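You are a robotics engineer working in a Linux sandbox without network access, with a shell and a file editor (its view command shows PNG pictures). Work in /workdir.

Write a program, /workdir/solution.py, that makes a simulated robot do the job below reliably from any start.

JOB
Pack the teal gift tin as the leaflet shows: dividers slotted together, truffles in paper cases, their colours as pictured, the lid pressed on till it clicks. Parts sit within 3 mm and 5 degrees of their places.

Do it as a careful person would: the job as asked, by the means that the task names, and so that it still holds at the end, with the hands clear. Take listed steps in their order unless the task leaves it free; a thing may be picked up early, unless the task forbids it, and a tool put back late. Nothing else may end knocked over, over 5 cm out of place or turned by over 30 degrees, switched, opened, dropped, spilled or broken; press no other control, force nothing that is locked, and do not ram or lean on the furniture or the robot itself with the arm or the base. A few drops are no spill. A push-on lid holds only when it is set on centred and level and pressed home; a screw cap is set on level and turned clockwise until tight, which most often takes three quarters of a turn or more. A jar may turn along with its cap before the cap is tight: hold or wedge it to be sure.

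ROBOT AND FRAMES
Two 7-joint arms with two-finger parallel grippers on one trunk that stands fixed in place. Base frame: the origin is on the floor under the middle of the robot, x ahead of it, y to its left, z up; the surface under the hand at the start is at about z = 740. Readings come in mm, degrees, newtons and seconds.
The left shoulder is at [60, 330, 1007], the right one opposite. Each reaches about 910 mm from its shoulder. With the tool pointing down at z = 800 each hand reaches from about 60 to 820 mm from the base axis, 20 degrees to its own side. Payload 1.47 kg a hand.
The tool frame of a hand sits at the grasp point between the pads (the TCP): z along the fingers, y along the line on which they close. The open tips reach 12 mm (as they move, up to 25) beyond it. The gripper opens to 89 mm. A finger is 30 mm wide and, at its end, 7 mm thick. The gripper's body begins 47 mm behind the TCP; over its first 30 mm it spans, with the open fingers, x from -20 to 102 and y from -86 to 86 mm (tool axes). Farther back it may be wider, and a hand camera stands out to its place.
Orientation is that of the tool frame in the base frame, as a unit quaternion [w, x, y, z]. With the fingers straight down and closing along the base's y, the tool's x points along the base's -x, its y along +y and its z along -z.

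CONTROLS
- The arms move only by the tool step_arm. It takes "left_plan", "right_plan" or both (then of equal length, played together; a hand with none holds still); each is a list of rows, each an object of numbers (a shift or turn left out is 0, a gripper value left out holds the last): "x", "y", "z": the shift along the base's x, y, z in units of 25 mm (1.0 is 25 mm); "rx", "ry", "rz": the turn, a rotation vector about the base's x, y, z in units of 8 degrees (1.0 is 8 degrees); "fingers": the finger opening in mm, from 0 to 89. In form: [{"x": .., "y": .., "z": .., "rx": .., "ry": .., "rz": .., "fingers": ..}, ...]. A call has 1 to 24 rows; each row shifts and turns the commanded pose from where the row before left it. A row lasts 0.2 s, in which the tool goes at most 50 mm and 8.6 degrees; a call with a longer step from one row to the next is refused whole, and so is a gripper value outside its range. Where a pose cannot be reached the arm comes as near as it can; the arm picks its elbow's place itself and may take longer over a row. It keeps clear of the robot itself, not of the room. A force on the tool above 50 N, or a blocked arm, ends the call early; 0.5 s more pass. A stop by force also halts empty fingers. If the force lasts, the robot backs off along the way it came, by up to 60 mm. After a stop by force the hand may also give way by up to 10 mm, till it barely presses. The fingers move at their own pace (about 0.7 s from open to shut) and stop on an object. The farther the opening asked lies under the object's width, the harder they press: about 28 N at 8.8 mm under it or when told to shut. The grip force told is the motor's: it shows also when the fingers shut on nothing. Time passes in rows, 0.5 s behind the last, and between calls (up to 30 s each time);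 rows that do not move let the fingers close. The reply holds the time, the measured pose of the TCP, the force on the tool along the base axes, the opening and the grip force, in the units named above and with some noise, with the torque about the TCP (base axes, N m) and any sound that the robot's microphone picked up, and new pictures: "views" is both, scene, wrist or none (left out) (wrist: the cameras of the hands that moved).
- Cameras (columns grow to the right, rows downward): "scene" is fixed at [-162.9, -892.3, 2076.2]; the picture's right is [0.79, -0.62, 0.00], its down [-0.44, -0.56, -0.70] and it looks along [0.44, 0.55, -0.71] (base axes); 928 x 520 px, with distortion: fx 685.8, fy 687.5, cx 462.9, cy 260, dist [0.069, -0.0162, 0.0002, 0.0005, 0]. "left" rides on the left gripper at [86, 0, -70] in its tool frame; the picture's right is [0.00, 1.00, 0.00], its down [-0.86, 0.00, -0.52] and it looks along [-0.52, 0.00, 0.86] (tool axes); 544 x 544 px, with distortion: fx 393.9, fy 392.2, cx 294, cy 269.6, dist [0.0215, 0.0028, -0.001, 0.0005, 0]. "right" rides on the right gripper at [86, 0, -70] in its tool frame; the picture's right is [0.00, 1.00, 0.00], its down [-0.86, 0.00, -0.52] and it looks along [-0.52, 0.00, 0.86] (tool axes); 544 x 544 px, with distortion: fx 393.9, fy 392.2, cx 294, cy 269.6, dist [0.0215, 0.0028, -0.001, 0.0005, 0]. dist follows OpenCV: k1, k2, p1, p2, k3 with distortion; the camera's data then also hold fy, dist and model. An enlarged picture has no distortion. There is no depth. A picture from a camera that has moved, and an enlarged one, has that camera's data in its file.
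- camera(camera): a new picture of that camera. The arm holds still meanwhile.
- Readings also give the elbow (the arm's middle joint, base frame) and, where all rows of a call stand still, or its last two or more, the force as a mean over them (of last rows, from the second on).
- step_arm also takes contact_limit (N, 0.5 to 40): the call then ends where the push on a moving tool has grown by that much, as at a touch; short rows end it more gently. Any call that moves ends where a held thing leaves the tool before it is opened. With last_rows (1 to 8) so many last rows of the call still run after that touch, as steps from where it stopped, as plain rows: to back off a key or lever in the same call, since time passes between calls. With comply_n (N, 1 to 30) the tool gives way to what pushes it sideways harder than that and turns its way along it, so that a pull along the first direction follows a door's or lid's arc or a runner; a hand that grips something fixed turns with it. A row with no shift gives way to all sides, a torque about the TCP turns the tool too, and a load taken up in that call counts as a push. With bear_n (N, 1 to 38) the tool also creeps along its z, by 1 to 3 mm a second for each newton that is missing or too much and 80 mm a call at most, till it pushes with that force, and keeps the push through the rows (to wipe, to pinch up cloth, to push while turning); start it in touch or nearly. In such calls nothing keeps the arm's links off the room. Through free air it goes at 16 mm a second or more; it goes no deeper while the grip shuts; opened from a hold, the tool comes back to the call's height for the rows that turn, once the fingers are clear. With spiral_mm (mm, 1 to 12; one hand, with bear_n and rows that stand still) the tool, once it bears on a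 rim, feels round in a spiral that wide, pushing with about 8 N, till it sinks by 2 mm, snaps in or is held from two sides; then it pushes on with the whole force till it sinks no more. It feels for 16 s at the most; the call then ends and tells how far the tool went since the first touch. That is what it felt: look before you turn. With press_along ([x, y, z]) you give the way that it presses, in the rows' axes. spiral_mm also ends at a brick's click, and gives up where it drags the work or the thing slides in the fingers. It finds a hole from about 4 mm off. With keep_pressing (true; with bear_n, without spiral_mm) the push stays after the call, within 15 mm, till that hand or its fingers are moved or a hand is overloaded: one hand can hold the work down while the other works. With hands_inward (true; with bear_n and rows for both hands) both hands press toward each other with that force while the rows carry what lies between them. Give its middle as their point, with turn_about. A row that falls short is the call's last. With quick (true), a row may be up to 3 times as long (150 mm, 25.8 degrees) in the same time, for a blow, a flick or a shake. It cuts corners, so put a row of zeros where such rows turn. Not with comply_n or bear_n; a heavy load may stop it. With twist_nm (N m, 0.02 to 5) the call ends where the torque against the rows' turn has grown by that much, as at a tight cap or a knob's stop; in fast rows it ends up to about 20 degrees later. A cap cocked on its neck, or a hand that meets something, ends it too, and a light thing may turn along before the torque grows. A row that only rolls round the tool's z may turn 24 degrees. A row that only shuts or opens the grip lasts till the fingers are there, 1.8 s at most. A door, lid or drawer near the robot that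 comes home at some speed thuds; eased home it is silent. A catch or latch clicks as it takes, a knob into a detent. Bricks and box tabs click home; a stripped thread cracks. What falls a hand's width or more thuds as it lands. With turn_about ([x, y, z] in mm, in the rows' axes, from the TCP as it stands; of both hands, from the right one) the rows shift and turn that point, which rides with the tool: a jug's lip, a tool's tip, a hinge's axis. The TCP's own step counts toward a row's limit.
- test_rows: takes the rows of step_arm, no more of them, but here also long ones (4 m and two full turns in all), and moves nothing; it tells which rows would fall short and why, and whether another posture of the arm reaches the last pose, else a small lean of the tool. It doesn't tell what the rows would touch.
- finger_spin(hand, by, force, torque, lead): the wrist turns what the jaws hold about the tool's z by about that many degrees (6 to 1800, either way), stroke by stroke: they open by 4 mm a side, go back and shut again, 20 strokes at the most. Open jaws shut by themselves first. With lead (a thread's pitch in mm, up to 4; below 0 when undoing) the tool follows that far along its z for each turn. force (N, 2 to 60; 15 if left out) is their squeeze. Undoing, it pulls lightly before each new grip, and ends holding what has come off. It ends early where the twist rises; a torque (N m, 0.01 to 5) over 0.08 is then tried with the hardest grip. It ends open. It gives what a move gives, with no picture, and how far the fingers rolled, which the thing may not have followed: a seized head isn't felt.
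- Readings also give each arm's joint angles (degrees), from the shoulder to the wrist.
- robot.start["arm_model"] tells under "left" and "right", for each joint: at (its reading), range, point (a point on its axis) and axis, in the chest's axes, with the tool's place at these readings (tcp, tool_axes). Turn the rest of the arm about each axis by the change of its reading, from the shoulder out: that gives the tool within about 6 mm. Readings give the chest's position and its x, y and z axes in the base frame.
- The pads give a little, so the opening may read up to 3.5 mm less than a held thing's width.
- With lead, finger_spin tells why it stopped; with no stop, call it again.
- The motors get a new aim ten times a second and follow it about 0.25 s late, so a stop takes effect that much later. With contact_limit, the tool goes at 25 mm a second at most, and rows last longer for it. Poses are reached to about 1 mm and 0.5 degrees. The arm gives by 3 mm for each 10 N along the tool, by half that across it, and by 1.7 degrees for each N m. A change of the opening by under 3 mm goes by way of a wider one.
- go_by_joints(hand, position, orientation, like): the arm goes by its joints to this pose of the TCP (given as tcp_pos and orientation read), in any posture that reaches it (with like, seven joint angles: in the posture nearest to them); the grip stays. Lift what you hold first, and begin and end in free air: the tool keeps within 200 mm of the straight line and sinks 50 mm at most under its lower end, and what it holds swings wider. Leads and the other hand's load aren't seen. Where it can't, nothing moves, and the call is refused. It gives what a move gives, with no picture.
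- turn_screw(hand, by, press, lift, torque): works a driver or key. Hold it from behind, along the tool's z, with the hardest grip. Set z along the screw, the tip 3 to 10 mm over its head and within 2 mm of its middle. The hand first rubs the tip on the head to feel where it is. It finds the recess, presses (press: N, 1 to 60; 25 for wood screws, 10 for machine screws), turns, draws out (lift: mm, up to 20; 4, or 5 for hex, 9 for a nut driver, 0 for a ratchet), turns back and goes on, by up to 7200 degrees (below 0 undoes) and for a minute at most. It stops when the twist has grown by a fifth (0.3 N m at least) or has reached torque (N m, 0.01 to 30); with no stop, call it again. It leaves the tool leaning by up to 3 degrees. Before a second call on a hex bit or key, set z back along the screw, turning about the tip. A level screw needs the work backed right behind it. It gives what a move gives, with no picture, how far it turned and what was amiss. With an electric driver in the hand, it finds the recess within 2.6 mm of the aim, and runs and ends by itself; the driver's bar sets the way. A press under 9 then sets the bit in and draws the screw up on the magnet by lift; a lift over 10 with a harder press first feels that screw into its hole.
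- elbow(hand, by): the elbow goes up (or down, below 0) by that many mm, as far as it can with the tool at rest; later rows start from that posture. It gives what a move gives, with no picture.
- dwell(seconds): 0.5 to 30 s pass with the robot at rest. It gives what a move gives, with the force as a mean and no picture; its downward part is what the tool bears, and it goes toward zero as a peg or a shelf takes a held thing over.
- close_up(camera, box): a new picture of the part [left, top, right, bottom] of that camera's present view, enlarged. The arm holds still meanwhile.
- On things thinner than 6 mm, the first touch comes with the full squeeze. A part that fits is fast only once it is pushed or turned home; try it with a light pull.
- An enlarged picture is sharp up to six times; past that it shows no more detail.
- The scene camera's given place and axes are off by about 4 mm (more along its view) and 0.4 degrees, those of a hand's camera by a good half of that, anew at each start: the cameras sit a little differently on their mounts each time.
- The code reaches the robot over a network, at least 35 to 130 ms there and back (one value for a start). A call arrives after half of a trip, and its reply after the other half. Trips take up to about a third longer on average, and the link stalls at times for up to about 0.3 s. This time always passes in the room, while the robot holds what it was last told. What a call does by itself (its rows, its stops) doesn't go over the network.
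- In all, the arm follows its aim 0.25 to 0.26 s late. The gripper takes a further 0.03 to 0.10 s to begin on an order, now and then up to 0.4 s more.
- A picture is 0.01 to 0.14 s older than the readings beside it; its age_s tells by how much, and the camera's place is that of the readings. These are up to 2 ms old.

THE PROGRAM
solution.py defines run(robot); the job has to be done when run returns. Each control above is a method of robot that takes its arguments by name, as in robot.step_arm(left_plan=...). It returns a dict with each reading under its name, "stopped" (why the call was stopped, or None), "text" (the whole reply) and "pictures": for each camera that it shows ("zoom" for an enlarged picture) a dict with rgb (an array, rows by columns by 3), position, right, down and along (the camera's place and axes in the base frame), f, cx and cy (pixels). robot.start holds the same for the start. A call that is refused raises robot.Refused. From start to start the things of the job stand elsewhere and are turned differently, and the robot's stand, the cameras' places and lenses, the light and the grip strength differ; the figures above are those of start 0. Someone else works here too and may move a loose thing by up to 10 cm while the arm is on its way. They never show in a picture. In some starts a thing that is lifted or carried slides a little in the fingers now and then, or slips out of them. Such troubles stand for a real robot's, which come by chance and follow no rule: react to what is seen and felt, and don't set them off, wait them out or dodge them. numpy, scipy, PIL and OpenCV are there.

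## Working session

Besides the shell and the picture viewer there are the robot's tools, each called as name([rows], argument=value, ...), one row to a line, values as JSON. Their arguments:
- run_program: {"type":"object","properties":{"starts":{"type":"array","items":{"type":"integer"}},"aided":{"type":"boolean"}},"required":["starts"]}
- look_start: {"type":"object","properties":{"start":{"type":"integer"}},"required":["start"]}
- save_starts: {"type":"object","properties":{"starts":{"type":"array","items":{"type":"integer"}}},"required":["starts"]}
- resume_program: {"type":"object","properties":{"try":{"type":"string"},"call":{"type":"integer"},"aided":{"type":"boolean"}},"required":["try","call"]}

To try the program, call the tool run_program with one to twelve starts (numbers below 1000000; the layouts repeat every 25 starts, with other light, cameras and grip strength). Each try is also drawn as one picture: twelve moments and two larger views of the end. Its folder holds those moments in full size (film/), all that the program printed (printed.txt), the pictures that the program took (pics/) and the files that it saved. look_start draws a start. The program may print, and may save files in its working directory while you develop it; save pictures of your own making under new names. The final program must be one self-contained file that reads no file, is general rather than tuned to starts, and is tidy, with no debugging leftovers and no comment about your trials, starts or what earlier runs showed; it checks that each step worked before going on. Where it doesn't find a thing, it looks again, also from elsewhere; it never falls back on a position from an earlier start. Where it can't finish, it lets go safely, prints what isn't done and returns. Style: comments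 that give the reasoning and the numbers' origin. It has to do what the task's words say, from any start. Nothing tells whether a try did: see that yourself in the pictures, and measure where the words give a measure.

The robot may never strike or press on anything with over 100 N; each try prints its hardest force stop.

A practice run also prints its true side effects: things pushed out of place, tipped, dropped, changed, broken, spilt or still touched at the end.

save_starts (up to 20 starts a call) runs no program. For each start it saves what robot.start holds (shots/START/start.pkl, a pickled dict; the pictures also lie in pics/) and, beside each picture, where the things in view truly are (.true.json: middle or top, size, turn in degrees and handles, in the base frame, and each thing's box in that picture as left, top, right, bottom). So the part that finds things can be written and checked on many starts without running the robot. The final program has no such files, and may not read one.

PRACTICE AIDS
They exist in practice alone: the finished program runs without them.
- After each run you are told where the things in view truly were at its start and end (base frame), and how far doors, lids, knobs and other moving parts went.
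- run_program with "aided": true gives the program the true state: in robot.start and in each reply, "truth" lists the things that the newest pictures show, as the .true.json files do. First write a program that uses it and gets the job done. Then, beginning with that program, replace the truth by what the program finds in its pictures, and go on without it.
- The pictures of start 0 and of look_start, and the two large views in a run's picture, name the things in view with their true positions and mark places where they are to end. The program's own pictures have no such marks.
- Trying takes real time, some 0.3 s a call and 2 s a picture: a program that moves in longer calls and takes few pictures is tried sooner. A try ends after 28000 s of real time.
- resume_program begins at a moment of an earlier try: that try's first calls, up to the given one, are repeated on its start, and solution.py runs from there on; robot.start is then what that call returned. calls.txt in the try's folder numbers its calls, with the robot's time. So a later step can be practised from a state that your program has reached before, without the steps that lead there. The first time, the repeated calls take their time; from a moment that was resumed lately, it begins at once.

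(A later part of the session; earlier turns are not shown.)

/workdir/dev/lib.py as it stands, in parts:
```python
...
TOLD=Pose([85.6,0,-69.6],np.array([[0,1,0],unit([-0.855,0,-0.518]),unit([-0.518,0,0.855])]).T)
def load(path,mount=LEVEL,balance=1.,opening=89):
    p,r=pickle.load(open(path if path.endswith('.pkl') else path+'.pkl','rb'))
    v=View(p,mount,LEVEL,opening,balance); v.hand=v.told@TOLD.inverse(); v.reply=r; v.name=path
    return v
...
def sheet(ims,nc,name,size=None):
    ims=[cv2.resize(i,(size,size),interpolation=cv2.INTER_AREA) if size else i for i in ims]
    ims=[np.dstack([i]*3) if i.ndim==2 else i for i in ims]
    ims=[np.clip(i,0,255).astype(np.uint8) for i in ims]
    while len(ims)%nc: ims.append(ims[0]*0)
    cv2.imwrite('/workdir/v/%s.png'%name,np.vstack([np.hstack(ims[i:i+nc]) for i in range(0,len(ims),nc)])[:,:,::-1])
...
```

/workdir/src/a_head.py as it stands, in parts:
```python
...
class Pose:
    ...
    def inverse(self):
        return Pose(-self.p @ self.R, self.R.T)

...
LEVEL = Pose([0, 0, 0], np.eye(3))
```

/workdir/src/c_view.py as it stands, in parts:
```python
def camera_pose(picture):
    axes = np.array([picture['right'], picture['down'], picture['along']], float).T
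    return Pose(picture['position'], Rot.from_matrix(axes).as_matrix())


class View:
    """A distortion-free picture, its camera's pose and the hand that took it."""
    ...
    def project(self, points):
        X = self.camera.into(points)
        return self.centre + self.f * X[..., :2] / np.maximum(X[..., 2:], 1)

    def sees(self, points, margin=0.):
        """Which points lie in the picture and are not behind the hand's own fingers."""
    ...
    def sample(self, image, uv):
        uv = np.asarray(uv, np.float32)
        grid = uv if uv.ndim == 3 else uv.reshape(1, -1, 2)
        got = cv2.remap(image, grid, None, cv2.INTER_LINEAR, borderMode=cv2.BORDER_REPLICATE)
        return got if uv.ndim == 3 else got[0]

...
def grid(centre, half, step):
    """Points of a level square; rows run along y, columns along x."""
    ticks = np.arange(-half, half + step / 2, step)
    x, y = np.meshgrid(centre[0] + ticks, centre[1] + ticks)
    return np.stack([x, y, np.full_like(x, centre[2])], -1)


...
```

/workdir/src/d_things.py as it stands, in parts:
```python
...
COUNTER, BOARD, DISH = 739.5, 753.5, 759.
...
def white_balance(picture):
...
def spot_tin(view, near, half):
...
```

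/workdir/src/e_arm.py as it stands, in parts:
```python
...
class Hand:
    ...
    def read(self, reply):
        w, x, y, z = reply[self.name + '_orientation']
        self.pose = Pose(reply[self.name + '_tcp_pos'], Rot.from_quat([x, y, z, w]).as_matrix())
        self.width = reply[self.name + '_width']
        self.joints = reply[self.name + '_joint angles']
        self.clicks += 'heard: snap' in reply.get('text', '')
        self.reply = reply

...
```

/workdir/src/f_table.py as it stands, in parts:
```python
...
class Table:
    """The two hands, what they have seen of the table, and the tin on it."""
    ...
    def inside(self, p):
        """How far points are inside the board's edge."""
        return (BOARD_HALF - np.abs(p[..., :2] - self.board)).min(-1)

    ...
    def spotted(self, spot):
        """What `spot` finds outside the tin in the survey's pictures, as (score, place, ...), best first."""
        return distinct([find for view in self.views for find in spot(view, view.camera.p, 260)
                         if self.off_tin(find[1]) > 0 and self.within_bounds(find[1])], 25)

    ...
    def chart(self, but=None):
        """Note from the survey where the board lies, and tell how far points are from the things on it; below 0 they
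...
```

```bash
cd /workdir; sed -n 318,340p src/d_things.py; sed -n 95,125p src/d_things.py; cat > /tmp/s.py <<'E'
exec(open('/workdir/dev/lib.py').read())
ims=[cv2.imread('/workdir/runs/058_start119/pics/%s_zoom.png'%n)[:,:,::-1] for n in (593,616,625,627,629,641,659,664,674)]
sheet(ims,3,'a',420)
E
rm -f v/a.png; python3 /tmp/s.py; sed -n 590,660p runs/058_start119/calls.txt | tr '\n' ';'
```

```text
    if kind and ball > 0.62 and disc < 0.97:    # a truffle has 1.5 mm of play in its case
        return kind, best_ring(view, {'dark': shade, 'coconut': light, 'pistachio': nutty}[kind], middle, TRUFFLE - 0.3, 1.6), rim


# The lid is clear, and shows by the gold frame on its top. Its frame lies under the middle of its skirt.

FRAME = [73.8, 47.8, 1.6]


def lid_outline(eye):
    x, y, half_width = FRAME
    return [(np.vstack([rectangle(x + half_width, y + half_width, LID_TOP, corner=6),
                        inward(rectangle(x - half_width, y - half_width, LID_TOP, corner=3))]), gilt, 0.05)]


def spot_lid(view, near, z, half):
    image, points = ridges(view, near, z + LID_TOP, half + 90, 1.5)
    marks = [(rectangle(*FRAME[:2], 0), 1), (rectangle(FRAME[0] + 6, FRAME[1] + 6, 0), -0.5)]
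    _, pose = search(image, points, marks, range(-90, 90, 2), half)
    return fit([view], lid_outline, Pose(pose.p - LID_TOP * UP, pose.R), [4, 4, 0, 0, 0, 3], [3, 1.5])


def edge_map(view, points, seen=True):
    """A function that tells how plainly an edge lies across a direction at each point of a grid, from -1 to 1."""
    image, seen = view.at(colour, points), view.sees(points) & seen
    dy, dx = (ndimage.gaussian_filter(image, (0.8, 0.8, 0), order=order) for order in ((1, 0, 0), (0, 1, 0)))

    def across(way):
        change, rest = (np.linalg.norm(c * dx + s * dy, axis=-1) for c, s in (way[:2], (-way[1], way[0])))
        return np.tanh((change - rest) / 0.025) * seen
    return across


def ridges(view, near, z, half, step):
    """Thin bright yellowish lines: the cards' top edges and the lid's gold frame."""
    points = grid([near[0], near[1], z], half, step)
    size = 2 * int(3.5 / step) + 1
    image = cv2.morphologyEx(view.at(gilt, points), cv2.MORPH_TOPHAT, np.ones((size, size), np.uint8))
    return np.where(view.sees(points), ramp(image, 0.04, 0.2), 0.3), points


# The tin. Its frame lies under the middle of its foot, with x along its length.

def tin_outline(eye, empty=False):
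    """The rim is a 3 mm bead. Its outer side shows, but where the teal wall lies behind that, its inner side."""
    rim = rectangle(79.5, 53.5, TIN_RIM - 1.5, corner=8)
    beyond = np.sum((eye - rim[:, :3]) * rim[:, 6:9], 1)
    rim = np.vstack([rim[beyond < 0], inward(rim[beyond > 30])])
    side = unit(np.cross(rim[:, 3:6], rim[:, :3] - eye))
    rim[:, :3] += 1.5 * side * np.sign(np.sum(side * rim[:, 6:9], 1))[:, None]
    if empty:
590 914.8 s step_arm;591 916.0 s step_arm;592 917.3 s step_arm;593 918.5 s step_arm;594 919.6 s step_arm;595 920.8 s step_arm;596 921.9 s step_arm;597 923.1 s step_arm;598 924.2 s step_arm;599 925.6 s step_arm;600 926.9 s step_arm;601 928.3 s step_arm;602 931.0 s step_arm;603 931.1 s close_up;604 938.8 s go_by_joints;605 939.9 s step_arm;606 941.8 s go_by_joints;607 943.0 s step_arm;608 943.0 s close_up;609 945.1 s step_arm;610 947.8 s step_arm;611 950.0 s step_arm;612 951.5 s step_arm;613 952.9 s step_arm;614 954.9 s step_arm;615 956.1 s step_arm;616 957.2 s step_arm;617 959.4 s step_arm;618 959.4 s close_up;619 963.0 s step_arm;620 963.0 s close_up;621 965.0 s step_arm;622 967.8 s step_arm;623 968.9 s step_arm;624 970.1 s step_arm;625 971.2 s step_arm;626 972.4 s step_arm;627 973.5 s step_arm;628 974.7 s step_arm;629 976.8 s step_arm;630 978.2 s step_arm;631 979.5 s step_arm;632 981.1 s step_arm;633 983.4 s step_arm;634 984.5 s step_arm;635 985.7 s step_arm;636 987.8 s step_arm;637 987.9 s close_up;638 991.2 s step_arm;639 991.2 s close_up;640 994.5 s step_arm;641 994.5 s close_up;642 995.9 s step_arm;643 998.3 s go_by_joints;644 999.6 s step_arm;645 999.7 s close_up;646 1001.1 s step_arm;647 1003.2 s go_by_joints;648 1004.4 s step_arm;649 1007.1 s go_by_joints;650 1009.0 s step_arm;651 1009.0 s close_up;652 1011.0 s step_arm;653 1011.0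 s close_up;654 1012.6 s go_by_joints;655 1013.7 s step_arm;656 1016.3 s go_by_joints;657 1018.8 s step_arm;658 1018.9 s close_up;659 1020.8 s step_arm;660 1020.9 s close_up;
```

View /workdir/v/a.png

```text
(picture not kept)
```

```bash
cd /workdir; sed -n '/^class Hand/,$p' src/e_arm.py
```

```text
class Hand:
    """One arm with its camera. Rows add up on the commanded pose, so that pose is tracked here as `aim`."""

    def __init__(self, robot, name):
        self.robot, self.name = robot, name
        self.chain = Chain(robot.start['arm_model'][name], np.array(robot.start['chest position']))
        self.clicks = 0
        self.read(robot.start)
        self.aim = self.pose
        self.lens = robot.start['pictures'][name]
        self.eye = self.pose.inverse() @ camera_pose(self.lens)
        self.mount, self.balance = LEVEL, None
        self.load = None                    # where the held part came from, and the opening that lets go of it
        self.home = Pose([330, np.sign(self.chain.shoulder[1]) * 420, 980], tool(0))
        self.span = next(r for r in range(800, 0, -4) if self.chain.ease(
            np.r_[self.chain.shoulder[:2] + [r, 0], CLEAR + tip_length(0)], tool(0)) > 3)

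    def read(self, reply):
        w, x, y, z = reply[self.name + '_orientation']
        self.pose = Pose(reply[self.name + '_tcp_pos'], Rot.from_quat([x, y, z, w]).as_matrix())
        self.width = reply[self.name + '_width']
        self.joints = reply[self.name + '_joint angles']
        self.clicks += 'heard: snap' in reply.get('text', '')
        self.reply = reply

    @property
    def tips(self):
        return self.pose.out([0, 0, tip_length(self.width)])

    def reaches(self, *poses):
        return all(self.chain.ease(pose.p, pose.R) > 0 for pose in poses)

    def distance(self, p):
        return np.linalg.norm((p - self.chain.shoulder)[..., :2], axis=-1)

    def outward(self, p, yaws):
        """These yaws, first those that point most nearly away from the shoulder at p."""
        return sorted(yaws, key=lambda yaw: abs(wrap(yaw - self.chain.azimuth(p))))

    def play(self, rows, **options):
        try:
            self.read(self.robot.step_arm(**{self.name + '_plan': rows}, **options))
        except self.robot.Refused as why:
            self.aim = self.pose
            raise Trouble(f'a move was refused: {why}') from why
        return self.reply['stopped']

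    def path(self, goal, step):
        """Poses from the aim to the goal. The yaw goes the way round that keeps the wrist off its stop."""
        start = self.aim
        (yaw0, lean0), (yaw1, lean1) = split(start.R), split(goal.R)
        yaw0, yaw1 = (self.chain.azimuth(p) + wrap(yaw - self.chain.azimuth(p))
                      for p, yaw in ((start.p, yaw0), (goal.p, yaw1)))
        if start.gap(goal)[1] < 10:
            yaw1 = yaw0 + wrap(yaw1 - yaw0)
        degrees = abs(yaw1 - yaw0) + np.linalg.norm(lean1 - lean0)
        n = int(max(1, np.ceil(start.gap(goal)[0] / step), np.ceil(degrees / 8.4)))
        return [Pose(start.p + s * (goal.p - start.p),
                     yawed(yaw0 + s * (yaw1 - yaw0)) @ turn(lean0 + s * (lean1 - lean0)) @ NATURAL)
                for s in np.arange(1, n + 1) / n]

    def catch_up(self):
        """After a move: a hand that was held back goes on from where it is, and a load may have been lost."""
        mm, degrees = self.pose.gap(self.aim)
        if mm > 2.6 or degrees > 1.2:
            self.aim = self.pose
        if 'left the tool' in (self.reply['stopped'] or '') and self.load is not None:
            before = self.width             # a light grip may be taken for none, but what is held stops the fingers
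            self.check(self.grip(max(before - 4, 0)) > max(before - 2, 0.8))

    def move(self, goal, step=40., fingers=None, touch=None, give=None, bear=None):
        """Go in a straight line, `step` mm a row, or till the push grows by `touch` N. Returns why it stopped.

        With `give` the hand yields to a sideways push of that many N; with `bear` it keeps pressing down that hard.
        """
        poses = self.path(goal, step)
        options = {name: value for name, value in (('contact_limit', touch), ('comply_n', give), ('bear_n', bear)) if value}
        stopped = None
        while poses and not stopped:
            part, poses = poses[:22], poses[22:]
            start, rows = self.aim, []
            for pose in part:
                numbers = np.r_[(pose.p - self.aim.p) / 25, turn_of(pose.R @ self.aim.R.T) / 8]
                rows.append(dict(zip(('x', 'y', 'z', 'rx', 'ry', 'rz'), map(float, numbers))))
                self.aim = pose
            if fingers is not None:
                rows[0]['fingers'] = float(fingers)
            if not poses and not give:      # the arm creeps on by a millimetre, which would spoil readings and pictures
                rows += [{'z': 0.}] * 2
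            stopped = self.play(rows, **options)
            if give or bear or stopped and 'left the tool' in stopped:
                self.aim = self.pose
            elif stopped:                   # the commanded pose now lies on the line, as far along as the tool got
                way = unit(self.aim.p - start.p + 1e-9)
                self.aim = Pose(start.p + way * ((self.pose.p - start.p) @ way),
                                self.aim.R if self.pose.gap(self.aim)[1] < 1 else self.pose.R)
        self.catch_up()
        return stopped

    def shift(self, d, **options):
        return self.move(self.aim.shifted(d), **options)

    def grip(self, opening):
        self.play([{'fingers': float(opening)}] + [{'z': 0.}] * 2)      # the gripper may begin 0.4 s late
        return self.width

    def jump(self, goal):
        """Go by the joints, to the posture with the elbow straight up. Where that is refused, nothing moves."""
        x, y, z, w = map(float, Rot.from_matrix(goal.R).as_quat())
        try:
            self.read(self.robot.go_by_joints(hand=self.name, position=goal.p.tolist(), orientation=[w, x, y, z],
                                              like=self.chain.solve(goal.p, goal.R).tolist()))
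        except self.robot.Refused:
            return False
        self.aim = goal
        self.catch_up()
        return True

    def rise(self):
        """Draw the fingers back along themselves till they are over everything on the board."""
        for _ in range(3):
            if self.tips[2] < CLEAR - 3:
                self.move(raised(self.aim), step=20)

    def strays(self, goal):
        """In straight moves the elbow swings out toward the wall: bit by bit over many of them, and at once near
        the shoulder or where the hand turns while it leans far."""
        (yaw0, lean0), (yaw1, lean1) = split(self.aim.R), split(goal.R)
        if abs(wrap(yaw1 - yaw0)) > 30 and max(np.linalg.norm(lean0), np.linalg.norm(lean1)) > 33:
            return True
        return self.load is None and (abs(self.joints[2]) > 25 or min(self.distance(self.aim.p), self.distance(goal.p)) < 330)

    def leap(self, goal):
        """Go by the joints to 50 mm over the height of travel, as the hand may sink that much on the way."""
        def over(pose):
            high = raised(pose, CLEAR + 50)
            return high, high.shifted(40 * unit((self.chain.shoulder - high.p) * [1, 1, 0]))
        (up, up_and_in), (high, nearer) = over(self.aim), over(goal)
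        for via in filter(self.reaches, (high, nearer, Pose(nearer.p, tool(split(goal.R)[0])))):
            if self.tips[2] < CLEAR + 45:
                self.move(next(filter(self.reaches, (up, up_and_in)), up))
            if self.jump(via):
                break

    def travel(self, goal, fingers=None):
        """Go through free air in a straight line; by the joints where that would stray or has fallen short."""
        self.rise()
        by_joints = self.strays(goal)
        for _ in range(3):
            if by_joints:
                self.leap(goal)
            stopped = self.move(goal, fingers=fingers)
            if self.pose.gap(goal)[0] < 3 and self.pose.gap(goal)[1] < 2:
                return
            if stopped and 'left the tool' not in stopped:
                break
            by_joints = not stopped
        raise Trouble(f'the {self.name} hand did not get to {goal.p.round()}')

    def park(self):
        if self.pose.gap(self.home)[0] > 10:
            self.travel(self.home)

    def settle(self, p, within=0.4):
        """The joints stick and then jump by about a millimetre: nudge till the reading is near p sideways."""
        for _ in range(6):
            error = p - self.pose.p
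            if np.linalg.norm(error[:2]) <= within and abs(error[2]) < 1.2:
                break
            self.shift(np.clip(error * [0.8, 0.8, 0.6], -2, 2))

    def approach(self, goal, exact_from=None, touch=2.5, beyond=0.):
        """Feel the way to the goal, getting exactly in line `exact_from` mm over it. Returns the mm still missing."""
        if exact_from is None:
            self.move(goal.shifted(-beyond * UP), step=5, touch=touch)
        elif not self.move(goal.shifted(exact_from * UP), step=5, touch=touch):
            self.settle(goal.p + exact_from * UP)
            self.shift((goal.p[2] - beyond - self.pose.p[2]) * UP, step=3, touch=touch)
        return self.pose.p[2] - goal.p[2]

    def lift(self, release):
        """Take up what the fingers have got hold of."""
        self.load = (self.aim, release)
        self.shift(10 * UP, step=5)
        self.rise()

    def check(self, holding):
        if not holding:
            self.load = None
            self.grip(0)
            raise Trouble('the fingers are empty')

    def release(self, opening=None):
        """Let go, and draw the fingers straight up out of the tin."""
        opening, self.load = self.load[1] if opening is None else opening, None
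        self.grip(opening)
        self.shift(20 * UP, step=10)

    def put_back(self):
        if self.load is not None:
            self.travel(raised(self.load[0]))
            self.approach(self.load[0])
            self.release()
        self.rise()

    def vantage(self, target, distance, yaw, slant=0.):
        """The pose that looks at a target from `slant` degrees off the vertical, on the side toward `yaw`."""
        R = tool(yaw, CAMERA_SLANT - slant)
        return Pose(target - R @ self.eye.out([0, 0, distance]), R)

    def look(self, target=None, radius=None):
        """An enlarged picture, which has no distortion, of all within `radius` mm of the target, or of everything."""
        size = self.lens['rgb'].shape[0]
        box = [0, 0, size, size]
        if target is not None:
            X = (self.pose @ self.eye).into(target)
            half = int(np.clip(self.lens['f'] * radius / max(X[2], 1), size / 12, size / 2))
            middle = [self.lens['cx'], self.lens['cy']] + self.lens['f'] * X[:2] / max(X[2], 1)
            u, v = map(int, np.clip(middle, half, size - half))
            box = [u - half, v - half, u + half, v + half]
        picture = self.robot.close_up(camera=self.name, box=box)['pictures']['zoom']
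        if self.balance is None:
            self.balance = white_balance(picture)
        return View(picture, self.mount, self.pose, self.width, self.balance)

    def look_down(self, target, distance, radius, aside=0., slant=0):
        """Look from straight above, or at a slant from the robot's side; more so where the target is too far for
        the arm, and from the other side where it is too near."""
        for slant in (*range(-slant, -49, -12), 24):
            for yaw in self.chain.azimuth(target) + np.array([1, -1, 0.5, -0.5]) * aside:
                pose = self.vantage(target, distance, yaw, slant)
                if self.reaches(pose):
                    self.travel(pose, fingers=89)
                    return self.look(target, radius)
        raise Trouble(f'the {self.name} hand cannot get a view of {target.round()}')


def at_tips(point, R, opening=0.):
    """The hand's pose with the middle between its fingertips at a point."""
    return Pose(point - R[:, 2] * tip_length(opening), R)


def pitched(hand, point, opening, yaws):
    """A grasp at a point, at the first of these yaws that the arm reaches, with the fingers as upright as can be."""
    outward = hand.chain.azimuth(point)
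    for yaw in yaws:
        for pitch in range(0, 42, 3):
            grasp = at_tips(point, tool(outward, pitch) @ turn([0, 0, outward - yaw]), opening)
            if hand.reaches(grasp, raised(grasp), grasp.shifted(20 * UP)):
                return grasp
    raise Trouble('it is out of reach')


def raised(pose, height=CLEAR):
    """The same pose, drawn back along the fingers to the height at which things are carried."""
    low = height - pose.out([0, 0, tip_length(0)])[2]
    return pose.shifted(pose.R[:, 2] * max(low, 0) / min(pose.R[2, 2], -0.5))
```

```bash
cd /workdir; cat > /tmp/s.py <<'E'
exec(open('/workdir/dev/lib.py').read())
ims=[cv2.imread('/workdir/runs/058_start119/pics/%s_zoom.png'%n)[:,:,::-1] for n in (676,694,696,698)]
sheet(ims,2,'a',544)
E
rm -f v/a.png; python3 /tmp/s.py; cat runs/058_start119/pics/694_zoom.json; sed -n 1,60p src/d_things.py; grep -n "CLEAR\b" src/*.py | head -3
```

```text
{"position": [538.1, 109.5, 1027.9], "right": [-0.4201, -0.9074, 0.0037], "down": [-0.9074, 0.4201, 0.0004], "along": [-0.002, -0.0031, -1.0], "f": 608.7, "cx": 272.1, "cy": 275.6, "age_s": 0.082}# Heights in the base frame and the parts' sizes (mm), measured with the hand cameras and by touch.
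COUNTER, BOARD, DISH = 739.5, 753.5, 759.
BOARD_HALF = np.array([180., 420.])         # the board lies square to the robot
TIN_FLOOR, TIN_RIM = 6., 45.                # over the tin's foot
CARD_HEIGHT, CARD_THICK = 26., 1.8
LONG, SHORT = 155., 103.
CASE_FOOT, CASE_FLOOR, CASE_RIM = 13.5, 14.2, 20.7      # radii
CASE_HEIGHT = 19.
TRUFFLE, TRUFFLE_STANDS = 16.2, 15.3        # its radius, and its middle over its flat foot
TRUFFLE_SEAT = 16.7                         # its middle over the foot of its case
LID_TOP, KNOB_TOP = 12.5, 34.               # over the edge of the lid's skirt
LID_SEAT = 33.5                             # that edge over the tin's foot, when the lid is home

# Fingertips travel at this height: a part hangs up to 24 mm under them, and the tin is the tallest thing.
CLEAR = BOARD + TIN_RIM + 36
CAMERA_SLANT = 31.2                         # degrees between a hand camera's view and the fingers

# Each camera is balanced so that the board has this colour; the dish and the counter are then grey.
WOOD = np.array([179., 147., 105.])


def ramp(value, zero, one):
    return np.clip((value - zero) / (one - zero), 0, 1)


def plum(r, g, b):
    """Free of light and shade: cases 0.15, grey 0, wood -0.14, card and gold -0.21 or less, pistachio -0.7."""
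    return np.log(r * b / g ** 2)


def green_lead(r, g, b):
    return g - r


def cocoa(r, g, b):
    return plum(r + 12, g + 12, b + 12) + 0.25 * np.log((r + 12) / (g + 12)) - 0.06 * np.log(g + 25)


def gilt(r, g, b):
    return np.log(g) - 2 * plum(r + 15, g + 15, b + 15)


def colour(r, g, b):
    return np.dstack([np.log(g + 25), 2.5 * np.log((r + 25) / (g + 25)), 2.5 * np.log((b + 25) / (g + 25))])


def light(r, g, b):
    return np.log(g + 15)


def shade(r, g, b):
    return -light(r, g, b)


def nutty(r, g, b):
    return -plum(r + 12, g + 12, b + 12)


def teal(r, g, b):
    return ramp(np.log(g / r), 0.16, 0.32) * (b > 0.65 * g)
src/d_things.py:15:CLEAR = BOARD + TIN_RIM + 36
src/e_arm.py:67:            np.r_[self.chain.shoulder[:2] + [r, 0], CLEAR + tip_length(0)], tool(0)) > 3)
src/e_arm.py:173:            if self.tips[2] < CLEAR - 3:
```

View /workdir/v/a.png

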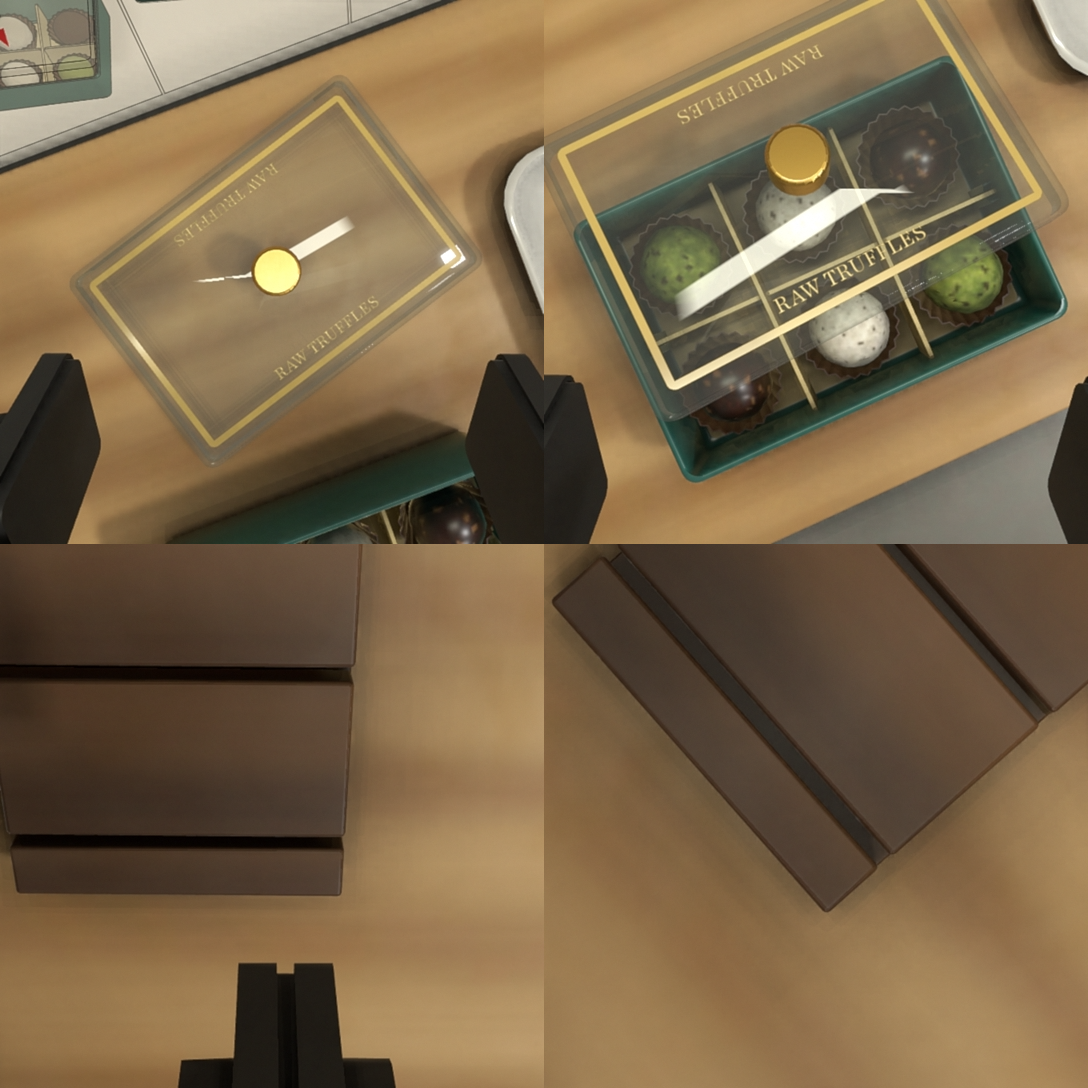

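```bash
cd /workdir; cat >> dev/lib.py <<'E'
import json
def pic(path):
    d=json.load(open(path+'.json')); d['rgb']=cv2.imread(path+'.png')[:,:,::-1]; return d
def P(run,n,balance=None,opening=89,mount=LEVEL):
    d=pic('/workdir/runs/%s/pics/%03d_zoom'%(run,n))
    v=View(d,mount,camera_pose(d)@TOLD.inverse(),opening,white_balance(d) if balance is None else balance); return v
E
cat > /tmp/s.py <<'E'
exec(open('/workdir/dev/lib.py').read())
run='058_start112'
BR=white_balance(pic('/workdir/runs/%s/pics/006_zoom'%run)); BL=white_balance(pic('/workdir/runs/%s/pics/015_zoom'%run))
t=Table.__new__(Table); t.holder=None; t.board=None
t.views=[P(run,n,BR) for n in (30,33)]+[P(run,n,BL) for n in (39,42,44)]
t.tin,sh=spot_tin(P(run,24,BL),np.array([480,116,BOARD]),110); print(t.tin.p,t.tin.yaw,sh)
room=t.chart(); print(t.board)
pts=grid([600,100,BOARD],420,1.)
im=np.zeros(pts.shape); 
for v in t.views:
    s=v.sees(pts); im[s]=v.sample(v.rgb,v.project(pts))[s]
r=room(pts.reshape(-1,3)).reshape(pts.shape[:2])
im2=im.copy(); im2[r<0]=im2[r<0]*0.5+[128,0,0]; im2[np.abs(t.inside(pts))<1]=[0,0,255]
cv2.imwrite('/workdir/v/a.png',np.hstack([im[:,200:700],im2[:,200:700]]).clip(0,255).astype(np.uint8)[:,:,::-1])
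print([ (round(s,2),p.round()) for s,p in t.spotted(spot_cases)], [(s,p) for s,p,_ in t.spotted(lids)])
E
rm -f v/a.png; python3 /tmp/s.py
```

```text
[480.2 115.8 753.5] -5.369177356402671 1.0
[612.  60.]
[(np.float32(1.0), array([594., 224., 764.])), (np.float32(1.0), array([601., 377., 764.])), (np.float32(0.99), array([518.,  -9., 764.])), (np.float32(0.99), array([453., 237., 764.])), (np.float32(0.97), array([807., 355., 764.])), (np.float32(0.81), array([419., 321., 764.])), (np.float32(0.74), array([ 668., -184.,  764.])), (np.float32(0.73), array([ 668., -124.,  764.])), (np.float32(0.55), array([737., 259., 764.])), (np.float32(0.52), array([737., 295., 764.])), (np.float32(0.43), array([533., 183., 764.]))] [(np.float64(0.5245535714285714), array([668.14,  43.7 , 753.5 ])), (np.float64(0.31473214285714285), array([706.26, 276.06, 753.5 ])), (np.float64(0.24107142857142858), array([ 607.66, -202.22,  753.5 ]))]
```

View /workdir/v/a.png

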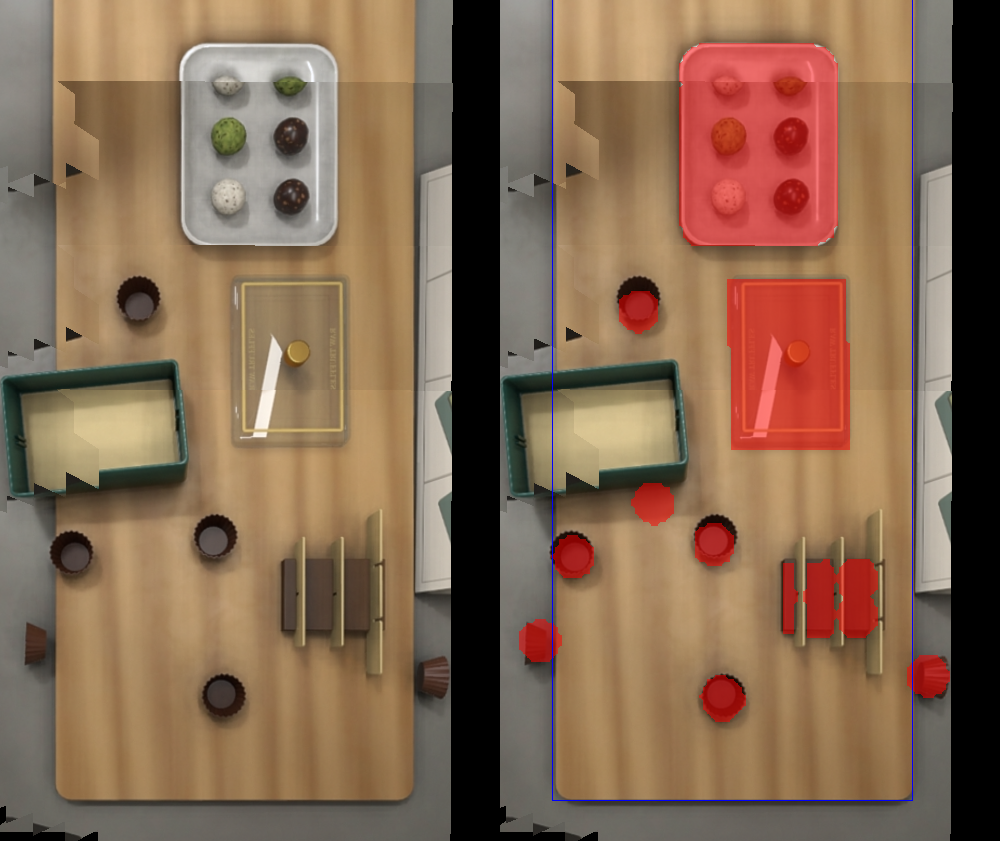

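```bash
cd /workdir; cat src/a_head.py | sed -n 1,140p; cat dev/sub.py; cat dev/x_resume.py; cat dev/build.sh
```

```text
"""Pack the gift tin: three dividers, six paper cases, six truffles and the lid.

The hand cameras find everything: first in a survey of the table, then close up by fitting a part's outline to the
picture's edges. Between any two actions the tin is inspected, and the first step that doesn't show as done is
worked on, so a part that has slipped, or has been moved by someone, is simply looked for again.
Lengths are in mm and angles in degrees, in the base frame unless told otherwise.
"""
import numpy as np
import cv2
from scipy import ndimage, optimize
from scipy.spatial.transform import Rotation as Rot

UP = np.array([0., 0., 1.])
NATURAL = np.diag([1., -1., -1.])


class Trouble(Exception):
    """A step can't be done."""


class Lost(Trouble):
    """A part is nowhere to be seen."""


def unit(v):
    v = np.array(v, float)
    return v / np.linalg.norm(v, axis=-1, keepdims=True)


def wrap(angle, period=360.):
    return (angle + period / 2) % period - period / 2


def turn(vector):
    """Rotation matrix of a rotation vector given in degrees."""
    return Rot.from_rotvec(np.array(vector, float), degrees=True).as_matrix()


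def turn_of(R):
    return Rot.from_matrix(R).as_rotvec(degrees=True)


def yawed(yaw):
    return turn([0, 0, yaw])


def heading(v):
    return np.degrees(np.arctan2(v[1], v[0]))


def tool(yaw, pitch=0., roll=0.):
    """Fingers down with the camera's side toward `yaw`; `pitch` swings the fingertips toward that side."""
    return yawed(yaw) @ turn([roll, -pitch, 0]) @ NATURAL


def swing_between(a, b):
    """The shortest turn that takes direction a to direction b."""
    axis = np.cross(a, b)
    size = np.linalg.norm(axis)
    return np.eye(3) if size < 1e-9 else turn(axis / size * np.degrees(np.arctan2(size, np.dot(a, b))))


def split(R):
    """Undo tool(): the yaw, and the lean as a rotation vector in the yawed frame."""
    upright = swing_between(R[:, 2], -UP) @ R
    yaw = heading(upright[:, 0])
    return yaw, turn_of(yawed(-yaw) @ R @ NATURAL)


def tip_length(opening):
    """How far the fingertips reach beyond the TCP: they swing on 55 mm links."""
    return np.sqrt(55. ** 2 - ((opening - 18.) / 2) ** 2) - 30.


class Pose:
    """A body's place p and axes R in the base frame."""

    def __init__(self, p, R):
        self.p, self.R = np.array(p, float), R

    def out(self, points):
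        return self.p + np.asarray(points, float) @ self.R.T

    def into(self, points):
        return (np.asarray(points, float) - self.p) @ self.R

    def __matmul__(self, other):
        return Pose(self.out(other.p), self.R @ other.R)

    def inverse(self):
        return Pose(-self.p @ self.R, self.R.T)

    def nudged(self, d):
        """Shifted by d[:3] mm along and turned by d[3:] degrees about its own axes."""
        return self @ Pose(d[:3], turn(d[3:]))

    def shifted(self, d):
        return Pose(self.p + d, self.R)

    def gap(self, other):
        """How far another pose is off: mm and degrees."""
        return np.linalg.norm(other.p - self.p), np.linalg.norm(turn_of(other.R @ self.R.T))

    @property
    def yaw(self):
        return heading(self.R[:, 0])

    @property
    def tilt(self):
        return np.degrees(np.arccos(np.clip(self.R[2, 2], -1, 1)))


LEVEL = Pose([0, 0, 0], np.eye(3))
def sub(f,a,b):
    f='/workdir/src/'+[x for x in __import__('os').listdir('/workdir/src') if x.startswith(f)][0] if len(f)==1 else f
    s=open(f).read(); assert s.count(a)==1,(f,a[:60],s.count(a)); open(f,'w').write(s.replace(a,b))

# resume with the state of an earlier run
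def resumed_table(robot):
    R='/workdir/runs/@RUN@'
    import glob
    m={}
    for f in sorted(glob.glob(R+'/v???.pkl'))[:@VIEW@]:
        d=pickle.load(open(f,'rb')); m[d['name']]=d
    now=robot.start
    robot.start=pickle.load(open('/workdir/shots/@START@/start.pkl','rb'))
    init=Hand.__init__
    def hi(h,r,name): init(h,r,name); h.read(now); h.aim=h.pose; h.mount,h.balance=Pose(*m[name]['mount']),m[name]['balance']
    Hand.__init__=hi
    table=Table(robot)
    table.tin=Pose(*d['tin']); table.survey(); table.chart()
    return table
def _run(robot):
    table=resumed_table(robot)
    table.truffles_begun=True; table.busy=table.right
    steps=plan(table)
    for s in steps[:3]: s.inserted=s.flush=True
    left=steps[:]
    try: pack(table,steps,left); print('packed')
    except Trouble as t: print('Stopped',t)
    for h in table.hands: h.put_back(); h.park()
#!/bin/bash
# build.sh [final] [extra files]
cd /workdir
python3 - "$@" <<'P'
import sys,glob
parts=[open(f).read().strip('\n') for f in sorted(glob.glob('src/*.py'))]
s='\n\n\n'.join(parts)+'\n'
args=sys.argv[1:]
if 'final' not in args: s+=open('dev/log.py').read()+''.join(open(a).read() for a in args)
open('solution.py','w').write(s); compile(s,'solution.py','exec'); print(len(s.split('\n')),'lines')
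P
python3 -m pyflakes solution.py 2>/dev/null | head
```

```bash
cd /workdir; cat dev/log.py; cat dev/check.py
```

```text
# ---- dev logging (not part of the final program)
import pickle, traceback, os, functools
np.set_printoptions(suppress=True,precision=2,linewidth=200)
_L=open('log.txt','w'); _S=dict(n=0,t=0.,calls=0,truth={},depth=0)
def log(*a): print('%6.1f c%-4d'%(_S['t'],_S['calls'])+' '*_S['depth'],*a,file=_L,flush=True)
def fmt(x):
    if isinstance(x,Pose): return '<%.1f,%.1f,%.1f y%.1f t%.1f>'%(*x.p,x.yaw,min(x.tilt,180-x.tilt) if x.R[2,2]<0 else x.tilt)
    if isinstance(x,Hand): return x.name
    if isinstance(x,View): return 'v%03d'%getattr(x,'n',-1)
    if isinstance(x,(tuple,list)): return '('+' '.join(fmt(y) for y in x[:7])+')'
    if isinstance(x,(float,np.floating)): return '%.2f'%x
    if isinstance(x,np.ndarray): return str(x.round(1)) if x.size<7 else 'arr'
    if callable(x): return x.__name__
    if hasattr(x,'table'): return x.name
    if isinstance(x,Table): return ''
    return str(x)[:60]
def wrap_fn(owner,name,pre=False,post=None):
    f=getattr(owner,name) if owner else globals()[name]
    @functools.wraps(f)
    def g(*a,**k):
        if pre: log('>',name,*map(fmt,a)); _S['depth']+=1
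        try: r=f(*a,**k)
        except Exception as e:
            if pre: _S['depth']-=1; log('!',name,repr(e))
            raise
        if pre: _S['depth']-=1
        if not pre or r is not None or post: log('=',name,*([] if pre else map(fmt,a)),'->',fmt(r),post(*a) if post else '')
        return r
    setattr(owner,name,g) if owner else globals().__setitem__(name,g)
def rel_truth(table):
    T=_S['truth']; tin=[t for t in T if t['name']=='gift tin'] if T else []
    if not tin: return ''
    P=Pose(np.array(tin[0]['centre'])-[0,0,22.5],table.tin.R); out='TRUE tin %s y%s (est-true %s);'%(tin[0]['centre'],tin[0]['yaw'],(table.tin.p-P.p)[:2].round(1))
    for t in T:
        q=P.into(t['centre'])
        if t is not tin[0] and abs(q[0])<90 and abs(q[1])<64:
            if 'divider' in t['name']: out+=' %s%s y%d t%d'%(t['name'][0],q.round(0).astype(int),wrap(t['yaw']-P.yaw,90),t['tilt'])
            else: c=MIDDLES[np.argmin(np.linalg.norm(MIDDLES[:,:2]-q[:2],axis=1))]; out+=' %s%s%s'%(t['name'][:2],(q-c).round(0).astype(int),'t%d'%t['tilt'] if t['tilt'] else '')
    return out
def near_truth(p):
    if not _S['truth']: return ''
    t=min(_S['truth'],key=lambda t:np.linalg.norm(np.array(t['centre'])-p)); return 'TRUE %s %s y%s t%s'%(t['name'],t['centre'],t['yaw'],t['tilt'])
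class Spy:
    def __init__(s,r): s.r=r; s.start=r.start; s.Refused=r.Refused
    def __getattr__(s,n):
        f=getattr(s.r,n)
        def g(**k):
            try: r=f(**k)
            except s.Refused as e: log('* REFUSED',n,str(e)[:200]); raise
            _S['calls']+=1; _S['t']=r.get('time',_S['t'])
            if 'truth' in r: T=r['truth']; _S['truth']=T['things'] if isinstance(T,dict) else T
            for hn in ('left','right'):
                e=abs(r.get(hn+'_elbow',[0,0,0])[1])
                if e>425 and e>_S.get('e'+hn,0)+8 and _S['calls']>2: log('* ELBOW',hn,r[hn+'_elbow'],r[hn+'_joint angles'])
                if e: _S['e'+hn]=e
            if 'left the tool' in (r.get('stopped') or ''): log('* SLIP at',r['left_tcp_pos'],r['right_tcp_pos'])
            if n!='close_up' and (r['stopped'] and 'as was asked' not in r['stopped'] or 'heard' in r['text'] or 'short' in r['text'].split('truth')[0]):
                log('*',r['stopped'],[l[:200] for l in r['text'].split('\n') if ('heard' in l or 'short' in l) and not l.startswith('truth') and 'divider' not in l])
            return r
        return g
_look=Hand.look
def look(self,target=None,radius=None):
    v=_look(self,target,radius); _S['n']+=1; v.n=_S['n']
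    raw=np.clip((v.rgb-2)/self.balance+.5,0,255).astype(np.uint8)
    pickle.dump(dict(jpg=cv2.imencode('.jpg',raw[:,:,::-1],[cv2.IMWRITE_JPEG_QUALITY,97,cv2.IMWRITE_JPEG_SAMPLING_FACTOR,0x111111])[1],f=v.f,centre=v.centre,told=(v.told.p,v.told.R),mount=(self.mount.p,self.mount.R),hand=(v.hand.p,v.hand.R),opening=v.opening,balance=self.balance,truth=_S['truth'],name=self.name,tin=_S.get('table') and _S['table'].tin and (_S['table'].tin.p,_S['table'].tin.R)),open('v%03d.pkl'%v.n,'wb'))
    return v
Hand.look=look
_ti=Table.__init__
def ti(self,robot): _S['table']=self; _ti(self,robot)
Table.__init__=ti
for n in ('survey','find_tin','move_tin'): wrap_fn(Table,n,True,lambda t,*a:fmt(t.tin)+' v%d'%_S['n'])
wrap_fn(Table,'calibrate',True,lambda t,h:'%s %s %s eye %s '%(h.mount.p,turn_of(h.mount.R),fmt(t.tin),(h.pose@h.eye).p-camera_pose(_S['last']).p if 'last' in _S else '')+rel_truth(t))
wrap_fn(Table,'inspect',False,lambda t:rel_truth(t)); wrap_fn(Table,'follow_tin',False,lambda t,h:fmt(t.tin)+' '+near_truth(h.tips)); wrap_fn(Table,'free_spot'); wrap_fn(Table,'plan_tin')
wrap_fn(Hand,'approach',False,lambda h,g,*a:'err %s'%(h.pose.p-g.p)[:2].round(1)); wrap_fn(Hand,'grip',False,lambda h,o:'%.1fN'%h.reply[h.name+'_finger_force'])
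for n in ('spot_standing','spot_held','fit_case','spot_lid','fit_fallen'): 
    def mk(n):
        f=globals()[n]
        def g(*a,**k):
            r=f(*a,**k)
            if (n!='spot_lid' or a[3]<100) and (_S['depth'] or n in ('spot_lid','fit_fallen') or n=='spot_standing' and a[3]>10): log('=',n,fmt(a[0]),fmt(r),near_truth(r[0].p))
            return r
        globals()[n]=g
    mk(n)
for C in (Divider,Case,Truffle,Lid):
    for n in ('take','insert','scoop','draw_out','hand_over','press','straighten','fetch','centre','put','watch','nudge'):
        if hasattr(C,n) and (C,n)!=(Truffle,'watch'): wrap_fn(C,n,True)
wrap_fn(Truffle,'examine',False,lambda s,p:near_truth(p))
def quiet(C,post):
    f=C.done
    def g(s,v):
        r=f(s,v); txt='%s %s'%(r,post(s))
        if not r or not getattr(s,'_was',False): log('= done',s.name,fmt(v),txt)
        s._was=r; return r
    C.done=g
quiet(Case,lambda s:s.case and fmt((s.case.p-s.seat)[:2])+' t%d'%s.case.tilt); quiet(Divider,lambda s:s.card and 'skew %.1f flush %s'%(s.skew,s.flush)); quiet(Truffle,lambda s:s.case.filling and '%s %s'%(s.case.filling[0],s.offsets[:,:2].ravel().round(1))); quiet(Lid,lambda s:s.lid and fmt(s.lid))
_mv=Hand.move
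def mv(h,goal,*a,**k):
    r=_mv(h,goal,*a,**k)
    if k.get('give') or (k.get('touch') or 0)>5: log('= push',h.name,'tips',fmt(h.tips),'short by %.1f'%(h.pose.p[2]-goal.p[2]))
    return r
Hand.move=mv
_run=run
def run(robot):
    try: _run(Spy(robot))
    except Exception: log(traceback.format_exc()); print(traceback.format_exc()[-600:])
    print('t=%.0f calls=%d pics=%d'%(_S['t'],_S['calls'],_S['n']))
# lines: start tinx tiny yaw | lx ly lyaw sx sy syaw sx sy syaw | 12 x,y pairs (case, truffle alternating as in the reply; truffles da co pi pi co da)
import sys,numpy as np
for l in sys.stdin:
    if not l.strip(): continue
    a=[list(map(float,p.split())) for p in l.split('|')]
    n,x,y,yaw=a[0]; D=np.array(a[1]).reshape(3,3); P=np.array(a[2]).reshape(12,2)
    def loc(p,yaw):
        c,s=np.cos(np.radians(yaw)),np.sin(np.radians(yaw)); return (p-[x,y])@np.array([[c,-s],[s,c]])
    Q=loc(P,yaw); cell=np.c_[np.round(Q[:,0]/52.2)*52.2,np.sign(Q[:,1])*26.2]; off=np.linalg.norm(Q-cell,axis=1)
    d=loc(D[:,:2],yaw); doff=np.linalg.norm(d-np.c_[np.round(d[:,0]/26)*26,[0,0,0]],axis=1); sk=(D[:,2]-yaw+45)%90-45
    kinds=['da','co','pi','pi','co','da']; want=lambda c:'co' if abs(c[0])<1 else 'da' if c[0]*c[1]>0 else 'pi'
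    ok=all(want(c)==k for c,k in zip(cell[1::2],kinds)) and len({tuple(c+0.) for c in cell[::2]})==6==len({tuple(c+0.) for c in cell[1::2]})
    print(int(n),'dividers %.1f mm %.0f deg; cases %.1f; truffles %.1f; pattern %s'%(doff.max(),abs(sk).max(),off[::2].max(),off[1::2].max(),ok))
```

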